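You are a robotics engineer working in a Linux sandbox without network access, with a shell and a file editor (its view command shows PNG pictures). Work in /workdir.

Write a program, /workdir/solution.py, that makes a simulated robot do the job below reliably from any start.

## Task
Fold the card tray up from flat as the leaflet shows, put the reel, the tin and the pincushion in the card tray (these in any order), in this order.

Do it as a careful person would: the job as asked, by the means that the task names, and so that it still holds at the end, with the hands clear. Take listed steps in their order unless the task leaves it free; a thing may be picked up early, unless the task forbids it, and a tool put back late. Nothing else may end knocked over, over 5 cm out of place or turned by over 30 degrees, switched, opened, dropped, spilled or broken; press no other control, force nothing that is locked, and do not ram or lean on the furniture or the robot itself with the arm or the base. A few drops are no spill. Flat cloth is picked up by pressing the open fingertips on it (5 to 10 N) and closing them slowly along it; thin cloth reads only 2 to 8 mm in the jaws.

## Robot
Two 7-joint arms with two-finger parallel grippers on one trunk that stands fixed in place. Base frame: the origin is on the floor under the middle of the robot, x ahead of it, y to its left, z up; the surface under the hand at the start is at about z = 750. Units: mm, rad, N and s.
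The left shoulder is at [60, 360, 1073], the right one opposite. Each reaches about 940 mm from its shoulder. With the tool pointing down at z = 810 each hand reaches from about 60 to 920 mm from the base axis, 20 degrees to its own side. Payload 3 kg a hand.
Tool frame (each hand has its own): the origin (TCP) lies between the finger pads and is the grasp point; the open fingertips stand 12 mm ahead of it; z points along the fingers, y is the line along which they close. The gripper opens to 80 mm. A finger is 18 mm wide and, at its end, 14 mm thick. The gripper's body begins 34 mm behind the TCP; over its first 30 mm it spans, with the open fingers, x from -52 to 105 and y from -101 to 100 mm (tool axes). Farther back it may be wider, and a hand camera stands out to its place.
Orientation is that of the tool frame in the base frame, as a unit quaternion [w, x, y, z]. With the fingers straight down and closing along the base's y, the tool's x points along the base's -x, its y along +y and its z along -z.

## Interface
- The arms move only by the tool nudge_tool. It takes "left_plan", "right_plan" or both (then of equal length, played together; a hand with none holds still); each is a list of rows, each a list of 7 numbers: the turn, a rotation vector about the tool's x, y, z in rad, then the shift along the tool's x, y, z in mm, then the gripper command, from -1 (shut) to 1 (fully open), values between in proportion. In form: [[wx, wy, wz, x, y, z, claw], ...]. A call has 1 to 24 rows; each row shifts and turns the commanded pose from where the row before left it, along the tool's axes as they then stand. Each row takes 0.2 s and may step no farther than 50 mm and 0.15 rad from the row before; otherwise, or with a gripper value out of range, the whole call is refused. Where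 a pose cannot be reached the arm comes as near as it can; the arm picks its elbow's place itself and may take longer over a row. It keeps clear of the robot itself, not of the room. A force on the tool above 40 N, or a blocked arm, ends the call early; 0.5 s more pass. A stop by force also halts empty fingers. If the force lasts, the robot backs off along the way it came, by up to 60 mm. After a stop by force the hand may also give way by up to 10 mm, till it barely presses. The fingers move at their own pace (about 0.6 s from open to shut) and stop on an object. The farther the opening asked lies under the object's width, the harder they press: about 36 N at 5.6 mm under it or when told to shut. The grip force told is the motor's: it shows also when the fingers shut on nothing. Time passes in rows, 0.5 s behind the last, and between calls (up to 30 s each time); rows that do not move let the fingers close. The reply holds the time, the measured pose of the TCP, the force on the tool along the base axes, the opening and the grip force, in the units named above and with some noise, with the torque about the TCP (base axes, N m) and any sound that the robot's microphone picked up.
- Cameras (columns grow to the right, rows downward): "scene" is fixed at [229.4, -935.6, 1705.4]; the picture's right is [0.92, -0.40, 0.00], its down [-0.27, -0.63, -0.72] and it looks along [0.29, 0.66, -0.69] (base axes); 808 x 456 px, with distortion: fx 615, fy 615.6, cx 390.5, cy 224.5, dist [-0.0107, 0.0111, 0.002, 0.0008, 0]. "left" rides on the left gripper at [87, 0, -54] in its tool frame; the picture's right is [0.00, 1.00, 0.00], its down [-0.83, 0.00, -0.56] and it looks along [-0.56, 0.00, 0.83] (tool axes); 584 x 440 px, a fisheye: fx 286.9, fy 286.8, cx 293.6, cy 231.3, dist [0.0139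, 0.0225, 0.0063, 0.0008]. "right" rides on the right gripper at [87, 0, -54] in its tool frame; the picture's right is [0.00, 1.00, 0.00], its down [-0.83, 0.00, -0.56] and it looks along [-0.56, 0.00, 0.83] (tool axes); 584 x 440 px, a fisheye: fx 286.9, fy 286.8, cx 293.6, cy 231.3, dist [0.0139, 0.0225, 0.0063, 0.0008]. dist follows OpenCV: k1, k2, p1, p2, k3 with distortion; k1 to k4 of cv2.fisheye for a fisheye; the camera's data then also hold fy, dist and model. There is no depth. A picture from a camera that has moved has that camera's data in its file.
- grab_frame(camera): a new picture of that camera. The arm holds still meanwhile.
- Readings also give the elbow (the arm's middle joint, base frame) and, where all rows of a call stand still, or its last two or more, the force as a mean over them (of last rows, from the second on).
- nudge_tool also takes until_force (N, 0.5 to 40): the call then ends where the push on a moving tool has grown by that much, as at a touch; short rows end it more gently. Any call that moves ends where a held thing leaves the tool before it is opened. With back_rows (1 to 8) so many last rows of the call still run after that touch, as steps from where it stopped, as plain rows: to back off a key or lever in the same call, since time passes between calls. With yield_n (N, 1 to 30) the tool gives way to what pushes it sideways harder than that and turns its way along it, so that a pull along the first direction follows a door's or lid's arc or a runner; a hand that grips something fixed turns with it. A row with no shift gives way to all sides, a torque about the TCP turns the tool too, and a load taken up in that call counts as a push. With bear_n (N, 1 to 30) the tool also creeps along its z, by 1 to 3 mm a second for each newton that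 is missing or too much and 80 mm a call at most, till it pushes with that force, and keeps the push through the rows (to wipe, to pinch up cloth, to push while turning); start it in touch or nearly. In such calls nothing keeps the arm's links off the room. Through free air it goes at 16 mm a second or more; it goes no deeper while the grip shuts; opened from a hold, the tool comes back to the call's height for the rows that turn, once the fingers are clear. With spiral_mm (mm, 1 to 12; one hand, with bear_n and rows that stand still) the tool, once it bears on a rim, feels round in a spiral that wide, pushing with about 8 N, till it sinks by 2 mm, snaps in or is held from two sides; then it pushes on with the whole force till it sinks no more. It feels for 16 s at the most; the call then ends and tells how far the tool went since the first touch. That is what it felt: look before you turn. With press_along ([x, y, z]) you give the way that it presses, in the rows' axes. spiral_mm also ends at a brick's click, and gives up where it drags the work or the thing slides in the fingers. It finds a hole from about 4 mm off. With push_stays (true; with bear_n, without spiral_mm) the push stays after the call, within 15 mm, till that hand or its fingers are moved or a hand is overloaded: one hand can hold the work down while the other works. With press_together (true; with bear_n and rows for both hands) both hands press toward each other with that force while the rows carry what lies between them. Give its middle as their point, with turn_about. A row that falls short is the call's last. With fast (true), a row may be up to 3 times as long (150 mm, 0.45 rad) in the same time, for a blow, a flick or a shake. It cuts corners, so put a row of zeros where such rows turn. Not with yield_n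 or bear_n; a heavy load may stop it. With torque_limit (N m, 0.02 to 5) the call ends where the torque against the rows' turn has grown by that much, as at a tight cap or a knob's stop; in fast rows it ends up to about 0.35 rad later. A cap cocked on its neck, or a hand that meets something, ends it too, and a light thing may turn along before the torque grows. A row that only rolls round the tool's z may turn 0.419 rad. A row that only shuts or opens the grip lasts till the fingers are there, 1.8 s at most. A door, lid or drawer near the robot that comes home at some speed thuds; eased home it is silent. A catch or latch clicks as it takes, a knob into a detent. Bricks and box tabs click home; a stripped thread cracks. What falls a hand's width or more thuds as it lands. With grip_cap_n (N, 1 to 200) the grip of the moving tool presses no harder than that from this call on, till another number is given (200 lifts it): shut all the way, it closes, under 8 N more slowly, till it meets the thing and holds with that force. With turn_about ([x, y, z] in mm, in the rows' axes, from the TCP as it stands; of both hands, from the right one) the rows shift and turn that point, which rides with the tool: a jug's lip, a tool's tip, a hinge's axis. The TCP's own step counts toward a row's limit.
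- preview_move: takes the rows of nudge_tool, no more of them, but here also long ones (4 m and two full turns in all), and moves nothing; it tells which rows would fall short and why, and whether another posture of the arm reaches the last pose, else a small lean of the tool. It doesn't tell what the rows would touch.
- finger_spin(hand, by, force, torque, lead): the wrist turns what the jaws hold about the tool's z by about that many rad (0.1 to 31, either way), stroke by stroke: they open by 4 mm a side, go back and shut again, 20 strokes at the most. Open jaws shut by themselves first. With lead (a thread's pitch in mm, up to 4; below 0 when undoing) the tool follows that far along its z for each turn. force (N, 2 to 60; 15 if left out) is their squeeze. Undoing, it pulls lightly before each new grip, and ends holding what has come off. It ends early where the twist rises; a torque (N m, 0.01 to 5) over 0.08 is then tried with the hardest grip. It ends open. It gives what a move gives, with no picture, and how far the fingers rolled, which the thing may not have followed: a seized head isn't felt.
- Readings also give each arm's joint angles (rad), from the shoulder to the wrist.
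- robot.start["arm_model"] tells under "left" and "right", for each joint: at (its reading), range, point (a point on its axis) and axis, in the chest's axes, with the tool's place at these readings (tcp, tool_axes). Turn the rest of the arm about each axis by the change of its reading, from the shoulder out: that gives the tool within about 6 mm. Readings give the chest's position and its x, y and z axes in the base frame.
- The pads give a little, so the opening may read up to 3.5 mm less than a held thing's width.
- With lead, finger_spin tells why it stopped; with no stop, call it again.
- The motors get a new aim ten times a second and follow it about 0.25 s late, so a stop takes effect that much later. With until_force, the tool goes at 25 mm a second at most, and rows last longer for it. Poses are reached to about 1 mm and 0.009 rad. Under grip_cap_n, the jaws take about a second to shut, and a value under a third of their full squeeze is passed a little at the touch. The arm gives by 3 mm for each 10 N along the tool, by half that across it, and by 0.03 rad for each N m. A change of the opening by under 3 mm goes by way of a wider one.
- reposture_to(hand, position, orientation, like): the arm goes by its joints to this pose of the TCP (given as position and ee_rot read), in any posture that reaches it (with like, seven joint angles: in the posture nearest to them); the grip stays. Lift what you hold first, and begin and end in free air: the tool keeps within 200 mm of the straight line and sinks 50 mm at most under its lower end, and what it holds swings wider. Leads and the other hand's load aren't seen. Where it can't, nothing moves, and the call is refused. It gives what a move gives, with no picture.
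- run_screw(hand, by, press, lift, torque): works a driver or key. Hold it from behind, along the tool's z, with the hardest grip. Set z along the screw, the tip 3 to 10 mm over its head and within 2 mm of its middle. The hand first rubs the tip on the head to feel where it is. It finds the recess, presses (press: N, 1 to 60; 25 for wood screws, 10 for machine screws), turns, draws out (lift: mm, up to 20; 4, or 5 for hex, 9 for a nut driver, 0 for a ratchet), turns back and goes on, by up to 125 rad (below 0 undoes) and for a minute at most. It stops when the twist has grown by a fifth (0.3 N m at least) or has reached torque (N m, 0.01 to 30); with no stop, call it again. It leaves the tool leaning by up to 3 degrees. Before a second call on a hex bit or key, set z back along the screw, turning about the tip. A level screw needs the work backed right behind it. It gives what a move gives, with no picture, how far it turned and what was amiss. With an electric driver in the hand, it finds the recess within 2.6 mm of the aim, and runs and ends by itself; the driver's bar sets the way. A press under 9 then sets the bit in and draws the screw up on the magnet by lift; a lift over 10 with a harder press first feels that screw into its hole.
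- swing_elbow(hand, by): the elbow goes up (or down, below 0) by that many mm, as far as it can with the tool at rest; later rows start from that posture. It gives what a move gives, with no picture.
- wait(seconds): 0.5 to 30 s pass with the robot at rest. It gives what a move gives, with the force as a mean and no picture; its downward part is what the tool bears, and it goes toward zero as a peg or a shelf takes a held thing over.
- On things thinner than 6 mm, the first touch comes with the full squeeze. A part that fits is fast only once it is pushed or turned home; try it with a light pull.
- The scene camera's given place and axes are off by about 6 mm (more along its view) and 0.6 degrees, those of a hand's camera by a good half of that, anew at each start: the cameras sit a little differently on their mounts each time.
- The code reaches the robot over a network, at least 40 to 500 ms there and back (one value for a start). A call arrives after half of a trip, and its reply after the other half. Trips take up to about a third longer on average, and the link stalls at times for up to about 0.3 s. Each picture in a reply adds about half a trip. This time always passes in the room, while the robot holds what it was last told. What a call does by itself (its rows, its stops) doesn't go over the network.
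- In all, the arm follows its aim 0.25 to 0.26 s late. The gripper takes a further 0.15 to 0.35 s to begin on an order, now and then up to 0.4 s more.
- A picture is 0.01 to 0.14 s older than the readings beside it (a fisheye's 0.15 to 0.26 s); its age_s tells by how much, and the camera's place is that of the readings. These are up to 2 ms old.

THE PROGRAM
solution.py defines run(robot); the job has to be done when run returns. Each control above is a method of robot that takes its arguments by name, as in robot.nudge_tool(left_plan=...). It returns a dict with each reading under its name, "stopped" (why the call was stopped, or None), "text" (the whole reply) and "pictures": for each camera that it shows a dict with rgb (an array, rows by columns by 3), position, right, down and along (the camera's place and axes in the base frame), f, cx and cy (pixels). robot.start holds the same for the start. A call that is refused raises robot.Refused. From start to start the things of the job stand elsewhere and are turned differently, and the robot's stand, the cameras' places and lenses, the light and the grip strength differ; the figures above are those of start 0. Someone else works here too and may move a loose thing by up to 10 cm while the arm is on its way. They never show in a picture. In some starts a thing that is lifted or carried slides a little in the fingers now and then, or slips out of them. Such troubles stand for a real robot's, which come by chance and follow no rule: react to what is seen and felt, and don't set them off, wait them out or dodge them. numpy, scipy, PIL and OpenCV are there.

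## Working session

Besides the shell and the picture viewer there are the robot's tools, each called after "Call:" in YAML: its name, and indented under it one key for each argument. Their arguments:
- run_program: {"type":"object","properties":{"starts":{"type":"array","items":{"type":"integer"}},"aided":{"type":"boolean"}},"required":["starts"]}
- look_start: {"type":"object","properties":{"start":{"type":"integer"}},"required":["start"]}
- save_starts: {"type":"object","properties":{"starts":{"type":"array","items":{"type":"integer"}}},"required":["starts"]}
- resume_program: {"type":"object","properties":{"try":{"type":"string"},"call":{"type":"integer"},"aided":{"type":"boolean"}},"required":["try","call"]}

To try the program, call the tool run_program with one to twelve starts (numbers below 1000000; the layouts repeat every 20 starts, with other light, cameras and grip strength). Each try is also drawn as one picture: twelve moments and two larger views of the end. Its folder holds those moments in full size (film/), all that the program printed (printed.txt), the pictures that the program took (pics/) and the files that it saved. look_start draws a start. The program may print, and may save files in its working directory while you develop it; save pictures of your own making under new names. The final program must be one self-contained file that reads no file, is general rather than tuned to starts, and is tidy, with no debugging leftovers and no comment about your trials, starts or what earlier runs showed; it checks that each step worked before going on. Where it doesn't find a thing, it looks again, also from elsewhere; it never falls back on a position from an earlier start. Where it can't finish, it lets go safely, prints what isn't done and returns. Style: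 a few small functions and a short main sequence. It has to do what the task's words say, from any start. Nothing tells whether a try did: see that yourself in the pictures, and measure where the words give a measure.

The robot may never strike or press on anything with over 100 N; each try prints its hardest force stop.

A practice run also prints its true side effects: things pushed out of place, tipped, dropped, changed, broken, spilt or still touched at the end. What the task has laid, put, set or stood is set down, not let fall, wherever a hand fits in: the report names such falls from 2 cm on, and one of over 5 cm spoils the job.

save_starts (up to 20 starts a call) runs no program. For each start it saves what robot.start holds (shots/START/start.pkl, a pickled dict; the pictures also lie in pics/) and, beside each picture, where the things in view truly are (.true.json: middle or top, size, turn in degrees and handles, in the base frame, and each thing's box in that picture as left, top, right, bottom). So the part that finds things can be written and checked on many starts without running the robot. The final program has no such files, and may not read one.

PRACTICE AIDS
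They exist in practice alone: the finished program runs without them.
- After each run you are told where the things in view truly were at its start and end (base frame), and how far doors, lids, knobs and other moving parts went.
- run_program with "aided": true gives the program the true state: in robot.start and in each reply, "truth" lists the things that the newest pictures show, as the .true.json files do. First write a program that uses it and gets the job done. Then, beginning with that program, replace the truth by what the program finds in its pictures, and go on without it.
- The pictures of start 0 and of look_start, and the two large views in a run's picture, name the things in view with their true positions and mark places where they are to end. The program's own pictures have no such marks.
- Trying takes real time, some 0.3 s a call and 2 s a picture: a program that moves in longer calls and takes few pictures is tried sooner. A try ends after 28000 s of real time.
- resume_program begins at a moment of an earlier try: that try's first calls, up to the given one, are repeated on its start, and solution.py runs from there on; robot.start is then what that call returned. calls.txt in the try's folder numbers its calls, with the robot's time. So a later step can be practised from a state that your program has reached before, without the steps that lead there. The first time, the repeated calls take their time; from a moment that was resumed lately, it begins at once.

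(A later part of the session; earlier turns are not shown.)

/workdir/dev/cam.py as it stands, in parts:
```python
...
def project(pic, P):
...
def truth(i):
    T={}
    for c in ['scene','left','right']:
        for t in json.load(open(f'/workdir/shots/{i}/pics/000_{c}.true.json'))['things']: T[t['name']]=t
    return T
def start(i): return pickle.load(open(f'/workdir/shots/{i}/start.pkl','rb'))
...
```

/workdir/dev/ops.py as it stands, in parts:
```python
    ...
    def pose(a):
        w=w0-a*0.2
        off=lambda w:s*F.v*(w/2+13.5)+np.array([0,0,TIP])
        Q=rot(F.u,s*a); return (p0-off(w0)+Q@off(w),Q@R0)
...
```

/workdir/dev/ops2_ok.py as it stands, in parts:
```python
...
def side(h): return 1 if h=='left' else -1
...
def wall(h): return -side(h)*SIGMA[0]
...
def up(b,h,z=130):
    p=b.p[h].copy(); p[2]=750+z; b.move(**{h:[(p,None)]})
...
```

View /workdir/pics/v.png

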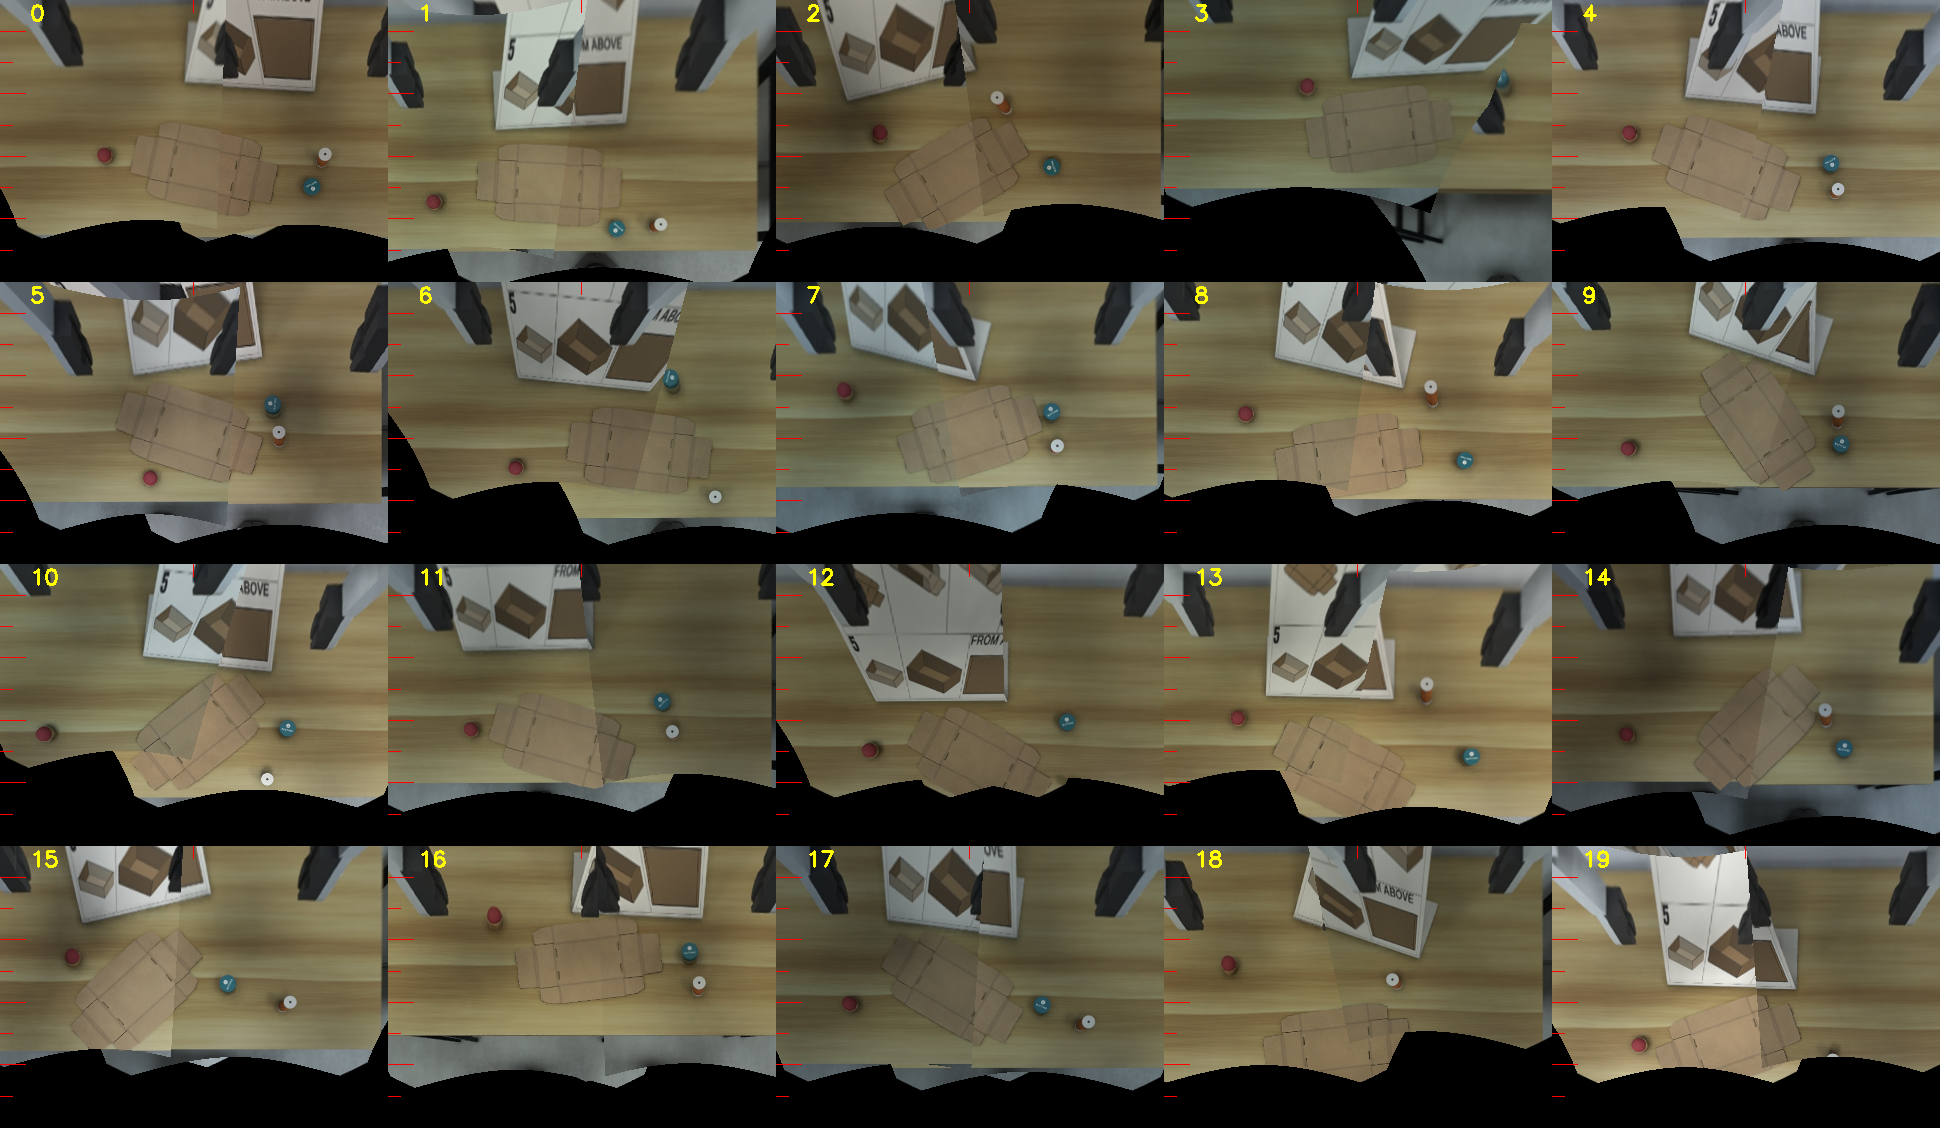

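```bash
cd /workdir; python3 - <<'E'
import sys; sys.path.insert(0,'dev')
from cam import *
np.set_printoptions(precision=2,suppress=True,linewidth=160)
tiles=[]; acc={}
for i in range(20):
    s=start(i); T=truth(i); row=[]
    for n,c in (('reel','right'),('tin','right'),('pincushion','left')):
        pic=s['pictures'][c]; P=np.array(T[n]['centre']); uv=project(pic,P)
        im=cv2.getRectSubPix(pic['rgb'],(64,64),tuple(map(float,uv))); row.append(cv2.resize(im,(128,128),interpolation=cv2.INTER_CUBIC))
    tiles.append(np.hstack(row))
    for c in ('left','right'):
        pic=s['pictures'][c]; L=np.log(cv2.GaussianBlur(pic['rgb'].astype(np.float32),(0,0),1)+4)
        def at(P):
            uv=project(pic,P).reshape(-1,2); ok=(uv[:,0]>30)&(uv[:,0]<550)&(uv[:,1]>3)&(uv[:,1]<310)
            return np.median(L[uv[ok,1].astype(int),uv[ok,0].astype(int)],0) if ok.mean()>0.6 else None
        g=np.mgrid[520:700:10,-550:550:10].reshape(2,-1).T; g=g[np.abs(g[:,1]-pic['position'][1])<300]
        ct=np.array(T['card tray']['centre']); g=g[np.hypot(*(g-ct[:2]).T)>200]
        w=at(np.c_[g,np.full(len(g),750)])
        if w is None: continue
        f=lambda x:np.array([x[1],x[0]-x[1],x[2]-x[1]])
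        acc.setdefault('wood abs',[]).append(f(w))
        ring=lambda P,r,z:np.array([[P[0]+r*np.cos(a),P[1]+r*np.sin(a),z] for a in np.linspace(0,6.28,12)])
        for n,r,z in (('reel',9,798),('tin',16,778),('pincushion',8,782),('card tray',50,753)):
            x=at(ring(T[n]['centre'],r,z))
            if x is not None and abs(T[n]['centre'][1]-pic['position'][1])<300: acc.setdefault(n,[]).append(f(x)-f(w))
cv2.imwrite('pics/v.png',np.vstack([np.hstack(tiles[r*4:r*4+4]) for r in range(5)])[...,::-1])
for n,v in acc.items(): v=np.array(v); print(n,len(v),'min',v.min(0),'med',np.median(v,0),'max',v.max(0))
E
```

```text
wood abs 40 min [ 4.3   0.   -0.43] med [ 4.63  0.09 -0.34] max [ 4.88  0.16 -0.28]
pincushion 19 min [-0.95  0.56  0.37] med [-0.76  0.64  0.43] max [-0.57  0.7   0.46]
card tray 31 min [-0.11 -0.01  0.06] med [0.14 0.02 0.11] max [0.37 0.06 0.13]
reel 17 min [ 0.33 -0.15  0.31] med [ 0.5  -0.13  0.33] max [ 0.68 -0.11  0.36]
tin 16 min [-0.37 -0.93  0.4 ] med [-0.15 -0.74  0.45] max [-0.03 -0.43  0.47]
```

View /workdir/pics/v.png

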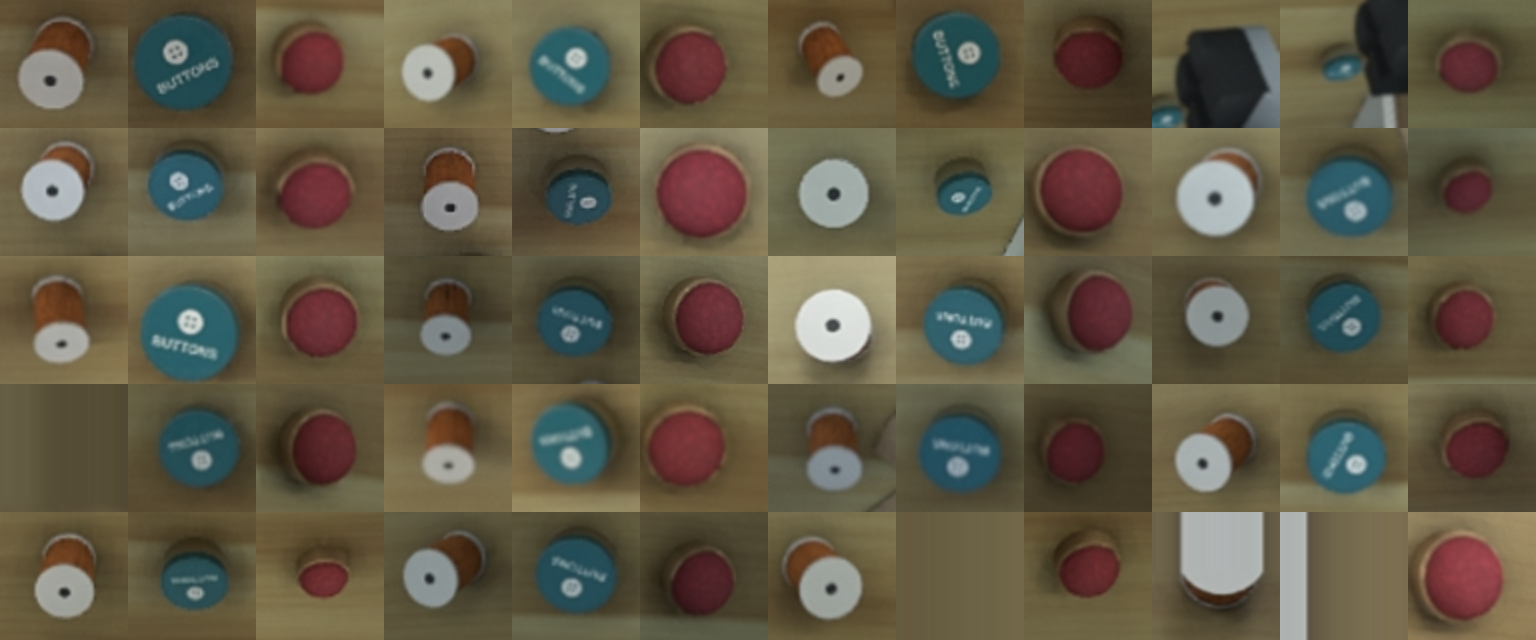

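```bash
mkdir -p /workdir/src && cd /workdir/src && cat > a_base.py <<'E'
"""Fold the card tray from its flat blank, then put the reel, the tin and the pincushion in it.

Lengths are mm and angles degrees. Places on the tray are given as (u, v, z): u runs along it
to the robot's left, v across it towards the robot, and z up from the table.
"""
import itertools
import re

import cv2
import numpy as np
from scipy import ndimage
from scipy.spatial.transform import Rotation

HANDS = ("left", "right")
SIDE = {"left": 1, "right": -1}
OTHER = {"left": "right", "right": "left"}
UP = np.array([0.0, 0.0, 1.0])
STAY = [(None, None, None)]  # a way point is (position, axes, opening); None keeps what is

TABLE = 750.0
TIP = 12.3         # from the TCP to the fingertips
FINGER = 13.5      # thickness of a fingertip
VIEW = 200         # height of the TCP for a close look

CARD = 2.8         # thickness of the card
END = 108.0        # u of the end walls' hinges
EAR = 105.0        # u of the ears' hinges
EDGE = 66.5        # v of the long walls' hinges
WALL = 58.5        # height of a wall

# name: radius, height, height of the TCP in the grasp, u of its place in the tray
THINGS = {"reel": (17, 48, 34, 0), "tin": (25, 28, 28, -58), "pincushion": (24, 34, 28, 58)}


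class Trouble(Exception):
    """A step has not gone as it should."""


def expect(condition, otherwise):
    if not condition:
        raise Trouble(otherwise)


# ---------------------------------------------------------------- geometry

def sin(angle):
    return np.sin(np.radians(angle))


def cos(angle):
    return np.cos(np.radians(angle))


def turn(axis, angle):
    return Rotation.from_rotvec(np.radians(angle) * axis).as_matrix()


def bearing(vector):
    return np.degrees(np.arctan2(vector[1], vector[0]))


def apart(a, b):
    return np.hypot(a[0] - b[0], a[1] - b[1])


def facing(heading, lean=0):
    """Tool axes with the fingers down and the camera towards heading; the top leans that way."""
    out = np.array([cos(heading), sin(heading), 0.0])
    return turn(np.cross(UP, out), lean) @ np.column_stack([out, np.cross(out, UP), -UP])


class Frame:
    """A place and a turn on the table, as those of the tray."""

    def __init__(self, centre, yaw=0.0):
        self.centre, self.yaw = np.array([centre[0], centre[1], TABLE]), yaw % 180
        self.axes = turn(UP, self.yaw)
        self.u, self.v = self.axes[:, 0], self.axes[:, 1]
        # Each hand works on the end at its own side and on the long wall that faces its side.
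        self.near, self.far = ("right", "left") if self.yaw > 90 else ("left", "right")
        self.wall = {self.near: 1, self.far: -1}

    def at(self, u, v, z):
        return self.centre + np.stack(np.broadcast_arrays(u, v, z), -1) @ self.axes.T

    def local(self, point):
        return (point - self.centre) @ self.axes

    def along(self, hand, lean=0):
        """Tool axes with jaws that close along the tray."""
        return facing(self.yaw + 90 * self.wall[hand], lean)

    def across(self, hand, lean=0):
        """Tool axes with jaws that close across the tray."""
        return facing(self.yaw + 90 - 90 * SIDE[hand], lean)

    def route(self, goal):
        """Frames in small steps from this one to the goal."""
        count = int(max(apart(goal.centre, self.centre) / 20, abs(goal.yaw - self.yaw) / 5)) + 2
        return [Frame(self.centre + k * (goal.centre - self.centre), self.yaw + k * (goal.yaw - self.yaw))
                for k in np.linspace(0, 1, count)]


# ---------------------------------------------------------------- arms

class Arms:
    """Moves the hands to poses in the base frame, keeping track of what they were told."""

    def __init__(self, robot):
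        self.robot, self.reply = robot, robot.start
        self.aim = {h: (self.position(h), self.axes(h), min(self.width(h), 80.0)) for h in HANDS}
        self.unsure = set()   # hands whose aim is only an estimate, after a push
        self.holder = None    # the hand that keeps the tray down, and its force
        self.heard = ""

    def position(self, hand):
        return np.array(self.reply[hand + "_position"], float)

    def axes(self, hand):
        return Rotation.from_quat(np.roll(self.reply[hand + "_ee_rot"], -1)).as_matrix()

    def width(self, hand):
        return self.reply[hand + "_grip_width"]

    def force(self, hand):
        return np.array(self.reply[hand + "_contact_force"], float)

    def shifted(self, hand, shift, opening=None):
        return self.aim[hand][0] + shift, None, opening

    def settle(self, hand):
        self.aim[hand] = (self.position(hand), self.axes(hand), self.aim[hand][2])

    def split(self, paths, step):
        """One pose a row for each hand; the hands pass their way points together."""
        poses = {h: [self.aim[h]] for h in paths}
        for points in itertools.zip_longest(*paths.values(), fillvalue=STAY[0]):
            legs = {}
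            for hand, point in zip(paths, points):
                start = poses[hand][-1]
                goal = [old if new is None else new for old, new in zip(start, point)]
                legs[hand] = (start, goal[0] - start[0],
                              Rotation.from_matrix(start[1].T @ goal[1]).as_rotvec(), goal[2] - start[2])
            rows = int(max(max(np.linalg.norm(shift) / step, np.linalg.norm(spin) / 0.14)
                           for _, shift, spin, _ in legs.values()) - 1e-6) + 1
            for hand, (start, shift, spin, widen) in legs.items():
                notches = max(1, min(rows, int(abs(widen) / 3.2)))  # the jaws take no steps under 3 mm
                poses[hand] += [(start[0] + k * shift, start[1] @ Rotation.from_rotvec(k * spin).as_matrix(),
                                 start[2] + widen * round(k * notches) / notches)
                                for k in np.arange(1, rows + 1) / rows]
        return {h: p[1:] for h, p in poses.items()}

    def row(self, hand, pose):
        position, axes, _ = self.aim[hand]
        self.aim[hand] = pose
        spin = Rotation.from_matrix(axes.T @ pose[1]).as_rotvec()
        return [float(x) for x in (*spin, *(axes.T @ (pose[0] - position)), np.clip(pose[2] / 40 - 1, -1, 1))]

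    def track(self, hand, options):
        """Bring the hand's aim up to date after a call."""
        position, axes, opening = self.aim[hand]
        if "bear_n" in options:
            way = axes @ np.array(options.get("press_along", UP))
            if options.get("press_together"):
                way = self.position(OTHER[hand]) - self.position(hand)
            way = way / np.linalg.norm(way)
            give = 0.15 * (1 + abs(way @ axes[:, 2])) * self.force(hand)
            self.aim[hand] = (position + way * (way @ (self.position(hand) - give - position)), axes, opening)
            self.unsure.add(hand)
        elif np.linalg.norm(self.force(hand)) < 2.2:
            if hand in self.unsure:
                self.settle(hand)
                self.unsure.discard(hand)
            elif np.linalg.norm(self.position(hand) - position) > 2.8:
                self.aim[hand] = (self.position(hand), axes, opening)

    def send(self, poses, options):
        """Play up to 24 rows. Returns why they were stopped, or None."""
        for hand in HANDS:
            if hand not in poses and np.linalg.norm(self.force(hand)) > 2.2:
                self.settle(hand)
                self.unsure.add(hand)
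        plans = {h + "_plan": [self.row(h, pose) for pose in rows] for h, rows in poses.items()}
        self.reply = self.robot.nudge_tool(**plans, **options)
        self.heard += " ".join(re.findall(r"heard:.*", self.reply["text"]))
        short = [float(mm) for mm in re.findall(r"short by ([\d.]+) mm", self.reply["text"])]
        for hand in poses:
            if self.reply["stopped"] or short:
                self.settle(hand)
                self.unsure.add(hand)
            else:
                self.track(hand, options)
        expect(max(short, default=0) < 5, "a pose is out of reach")
        return self.reply["stopped"]

    def move(self, paths, step=35, resume=0, **options):
        """Take the hands through their way points; after a stop, go on up to `resume` times.

        Returns True where a touch (until_force) ended the move.
        """
        poses = self.split(paths, step)
        for first in range(0, len(next(iter(poses.values()))), 24):
            why = self.send({h: p[first:first + 24] for h, p in poses.items()}, options)
            if why and "as much as was asked" in why:
                return True
            if why:
                expect(resume > 0, why)
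                if self.holder and "force" in why:
                    self.keep_down(*self.holder)
                done = first + int((re.findall(r"row (\d+)", why) or [1])[0]) - 1
                return self.move({h: p[done:] for h, p in poses.items()}, step, resume - 1, **options)
        return False

    def go(self, hand, *points, **options):
        return self.move({hand: list(points)}, **options)

    def both(self, path, **options):
        return self.move({h: path(h) for h in HANDS}, **options)

    def lower(self, paths):
        """Go down where nothing should be in the way."""
        expect(not self.move(paths, step=5, until_force=8), "something is in the way of the fingers")

    def keep_down(self, hand, force):
        self.holder = None
        self.go(hand, *STAY * 4, resume=1, bear_n=force, push_stays=True)
        self.holder = (hand, force)

    def rise(self, hands=HANDS, height=140):
        self.move({h: [self.shifted(h, UP * max(0, TABLE + height - self.aim[h][0][2]))] for h in hands}, resume=2)

    def travel(self, goals):
        """Rise, then go through the air to a pose for each hand, turning the way that the wrists allow."""
        def heading(hand, axes):
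            least = -45 * SIDE[hand]
            return (bearing(axes[:, 0]) - least) % 360 + least

        if min(self.aim[h][0][2] for h in goals) < TABLE + 125:
            self.rise(goals)
        self.move({h: [((self.aim[h][0] + goal[0]) / 2,
                        facing((heading(h, self.aim[h][1]) + heading(h, goal[1])) / 2), None), goal]
                   for h, goal in goals.items()}, step=45)

    def let_go(self):
        """Open whatever is gripped and take both hands up."""
        self.holder = None
        self.both(lambda h: [(None, None, min(80, self.width(h) + 20) if self.width(h) > 1.5 else None)],
                  resume=2, grip_cap_n=200)
        self.rise()

E
cat > b_see.py <<'E'

# ---------------------------------------------------------------- pictures

class Picture:
    """A hand camera's picture as brightness, redness and blueness, each against the table's wood."""

    def __init__(self, data, shift=0.0, wood=None):
        self.data, self.position = data, np.array(data["position"]) + shift
        self.axes = np.column_stack([data["right"], data["down"], data["along"]])
        rgb = np.asarray(data["rgb"], np.float32)
        red, green, blue = np.log(cv2.GaussianBlur(rgb, (0, 0), 0.8) + 4).transpose(2, 0, 1)
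        self.tone = np.dstack([green, red - green, blue - green])[:int(0.7 * len(rgb))]  # fingers cut off
        yellowish = self.tone[self.tone[..., 2] < -0.15]
        expect(len(yellowish) > 1000, "the table is not in view")
        self.wood = np.median(yellowish, 0)
        if wood is not None:
            self.wood[1:] = wood[1:]
        self.tone = self.tone - self.wood

    def at(self, points):
        """The tones at a two-dimensional array of points; not a number where they are out of view."""
        x, y, z = np.moveaxis((points - self.position) @ self.axes, -1, 0)
        off = np.hypot(x, y) + 1e-9
        angle = np.arctan2(off, z)
        scale = angle * np.polyval([*self.data["dist"][::-1], 1], angle ** 2) / off
        column = np.where(angle < 1.05, self.data["cx"] + self.data["f"] * x * scale, -9)
        row = self.data["cy"] + self.data["fy"] * y * scale
        return cv2.remap(self.tone, column.astype(np.float32), row.astype(np.float32), cv2.INTER_LINEAR,
                         borderValue=(np.nan,) * 3)


def grid(x_range, y_range, step, height=0.0):
    x, y = np.meshgrid(np.arange(*x_range, step), np.arange(*y_range, step), indexing="ij")
    return np.dstack([x, y, np.full(x.shape, TABLE + height)])


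def ramp(value, zero, one):
    return np.nan_to_num(np.clip((value - zero) / (one - zero), 0, 1)).astype(np.float32)


def disc_mean(image, inner, outer):
    span = np.arange(-int(outer), int(outer) + 1)
    radius = np.hypot(*np.meshgrid(span, span))
    kernel = ((radius >= inner) & (radius <= outer)).astype(np.float32)
    return cv2.filter2D(image, -1, kernel / kernel.sum())


def spot_thing(picture, name, points, step):
    """For each point of a level grid, how well the top of the named thing fits there (up to 1)."""
    radius, height = (21, 28) if name == "pincushion" else THINGS[name][:2]
    bright, red, blue = np.moveaxis(picture.at(points + UP * height), -1, 0)
    if name == "reel":
        colour = ramp(blue, 0.15, 0.25) * ramp(bright, -0.1, 0.15) * ramp(abs(red + 0.1), 0.25, 0.15)
    elif name == "tin":
        colour = ramp(red, -0.2, -0.4)
    else:
        colour = ramp(red, 0.25, 0.45) * ramp(blue, 0.05, 0.2)
    around = np.where(np.isnan(red), 0.5, colour).astype(np.float32)
    return disc_mean(colour, 0, radius / step) - 1.5 * disc_mean(around, (radius + 1) / step, (radius + 9) / step)


class Table:
    """A map of the table's top, with the leaflet that stands on it."""
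    STEP = 4.0

    def __init__(self, pictures):
        self.points = grid((200, 1000), (-700, 700), self.STEP)
        blue = np.array([p.at(self.points)[..., 2] for p in pictures])
        self.blue = np.fmin.reduce(blue)
        parts, _ = ndimage.label(ndimage.binary_opening(self.blue < 0.21, iterations=2))
        expect(parts.max() > 0, "the table is not in view")
        self.top = ndimage.binary_fill_holes(parts == 1 + np.argmax(np.bincount(parts.ravel())[1:]))
        front = np.percentile(self.points[self.top][:, 0], 1)
        within = (self.points[..., 0] > front + 200) & self.top.any(0)
        leaflet = ndimage.binary_opening(within & ~self.top & (self.blue > 0.21), iterations=3)
        self.maps = {"top": self.depth(self.top), "leaflet": -self.depth(leaflet)}

    def depth(self, region):
        return self.STEP * (ndimage.distance_transform_edt(region) - ndimage.distance_transform_edt(~region))

    def room(self, kind, points):
        """How far the points lie inside the "top", or outside the "leaflet"."""
        cells = (np.atleast_2d(points)[:, :2] - self.points[0, 0, :2]) / self.STEP
        return ndimage.map_coordinates(self.maps[kind], cells.T, order=1, mode="nearest")

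    def find_blank(self):
        """Where the flat blank fits best: the card is a little bluer than the wood around it."""
        quarter = np.array([(231, 0), (231, 62), (166, 67), (166, 108), (141, 121), (105, 125), (0, 125)])
        outline = np.vstack([quarter, quarter[::-1] * (-1, 1), -quarter, quarter[::-1] * (1, -1)])
        card = np.where(self.top & (self.blue < 0.21), np.clip(self.blue, -0.03, 0.13), 0).astype(np.float32)
        fits = []
        for yaw in range(0, 180, 2):
            corners = outline @ turn(UP, yaw)[:2, :2].T / self.STEP + 66
            shape = cv2.fillPoly(np.zeros((133, 133), np.uint8), [corners[:, ::-1].round().astype(np.int32)], 1)
            inner = shape - cv2.erode(shape, np.ones((13, 13), np.uint8))
            outer = cv2.dilate(shape, np.ones((13, 13), np.uint8)) - shape
            kernel = (shape / shape.sum() + inner / inner.sum() - 2.0 * outer / outer.sum()).astype(np.float32)
            fit = cv2.filter2D(card, -1, kernel, borderType=cv2.BORDER_CONSTANT)
            fits.append((fit.max(), yaw, fit.argmax()))
        fit, yaw, cell = max(fits)
        return Frame(self.points.reshape(-1, 3)[cell], yaw), fit

E
cd /workdir; cat > dev/t1.py <<'E'
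import sys,time; sys.path.insert(0,'/workdir/dev')
import cam
exec(open('/workdir/src/a_base.py').read()+open('/workdir/src/b_see.py').read())
tiles=[]
for i in range(20):
    s=cam.start(i); T=cam.truth(i); t0=time.time()
    P=[Picture(s['pictures'][h]) for h in HANDS]; tb=Table(P); F,fit=tb.find_blank()
    t=T['card tray']; out=f"{i} blank fit {fit:.3f} err {(F.centre-t['centre'])[:2].round()} {(F.yaw-t['yaw']+90)%180-90:.0f}"
    for n in THINGS:
        g=grid((250,1000),(-650,650),2.); sc=np.max([spot_thing(p,n,g,2.) for p in P],0); k=sc.argmax(); p=g.reshape(-1,3)[k]
        far=np.hypot(*(g[...,:2]-T[n]['centre'][:2]).transpose(2,0,1))>40
        out+=f" | {n[:3]} {sc.max():.2f}/{sc[far].max():.2f} e{apart(p,T[n]['centre']):.0f}"
    print(out,f'{time.time()-t0:.1f}s')
    im=np.dstack([tb.top*120,np.nan_to_num(tb.blue*900+60).clip(0,255),(tb.maps['leaflet']<0)*255]).astype(np.uint8)[::-1,::-1]; tiles.append(im)
cv2.imwrite('/workdir/pics/v.png',np.vstack([np.hstack(tiles[r*4:r*4+4]) for r in range(5)]))
E
python3 dev/t1.py
```

```text
0 blank fit 0.147 err [-2. -4.] 0 | ree 0.88/0.34 e4 | tin 0.90/0.06 e6 | pin 0.92/0.00 e11 0.6s
1 blank fit 0.131 err [ 3. -3.] 1 | ree 0.92/0.37 e4 | tin 0.90/0.03 e3 | pin 0.92/0.01 e12 0.5s
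2 blank fit 0.139 err [-8. -1.] 1 | ree 0.89/0.37 e7 | tin 0.92/0.03 e7 | pin 0.95/0.00 e11 0.5s
3 blank fit 0.146 err [ 1. -5.] 0 | ree 0.36/0.36 e298 | tin 0.04/0.04 e541 | pin 0.93/0.00 e5 0.5s
4 blank fit 0.138 err [-6. -6.] 0 | ree 0.95/0.31 e8 | tin 0.89/0.01 e11 | pin 0.94/0.30 e5 0.5s
5 blank fit 0.134 err [2. 1.] 2 | ree 0.93/0.23 e3 | tin 0.82/0.06 e7 | pin 0.93/0.00 e2 0.5s
6 blank fit 0.150 err [-1.  3.] -1 | ree 0.96/0.50 e2 | tin 0.64/0.07 e9 | pin 0.93/0.00 e7 0.5s
7 blank fit 0.101 err [-5.  3.] 3 | ree 0.94/0.41 e4 | tin 0.89/0.05 e6 | pin 0.91/0.00 e13 0.5s
8 blank fit 0.120 err [ 2. -4.] 2 | ree 0.89/0.40 e5 | tin 0.87/0.04 e4 | pin 0.98/0.00 e2 0.5s
9 blank fit 0.148 err [-4.  1.] -1 | ree 0.91/0.40 e5 | tin 0.89/0.09 e5 | pin 0.95/0.00 e3 0.5s
10 blank fit 0.121 err [-2. -1.] 2 | ree 0.91/0.30 e6 | tin 0.90/0.00 e6 | pin 0.95/0.00 e5 0.5s
11 blank fit 0.130 err [-6.  1.] 0 | ree 0.90/0.38 e6 | tin 0.92/0.12 e7 | pin 0.90/0.00 e10 0.5s
12 blank fit 0.105 err [0. 5.] 0 | ree 0.31/0.31 e359 | tin 0.89/0.16 e7 | pin 0.93/0.00 e2 0.5s
13 blank fit 0.126 err [-8.  4.] 0 | ree 0.91/0.40 e7 | tin 0.90/0.00 e8 | pin 0.91/0.00 e13 0.5s
14 blank fit 0.156 err [-2.  4.] 0 | ree 0.92/0.17 e4 | tin 0.87/0.16 e4 | pin 0.92/0.00 e14 0.5s
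15 blank fit 0.133 err [2. 1.] 0 | ree 0.92/0.12 e2 | tin 0.87/0.02 e1 | pin 0.95/0.00 e4 0.5s
16 blank fit 0.157 err [3. 3.] -1 | ree 0.93/0.22 e2 | tin 0.85/0.11 e5 | pin 0.60/0.00 e15 0.6s
17 blank fit 0.128 err [-1.  3.] 0 | ree 0.94/0.33 e6 | tin 0.89/0.03 e7 | pin 0.94/0.00 e6 0.6s
18 blank fit 0.112 err [-6.  3.] 1 | ree 0.94/0.41 e8 | tin 0.07/0.07 e575 | pin 0.94/0.00 e13 0.5s
19 blank fit 0.096 err [-5.  3.] 1 | ree 0.34/0.34 e267 | tin 0.00/0.00 e578 | pin 0.89/0.00 e9 0.6s
```

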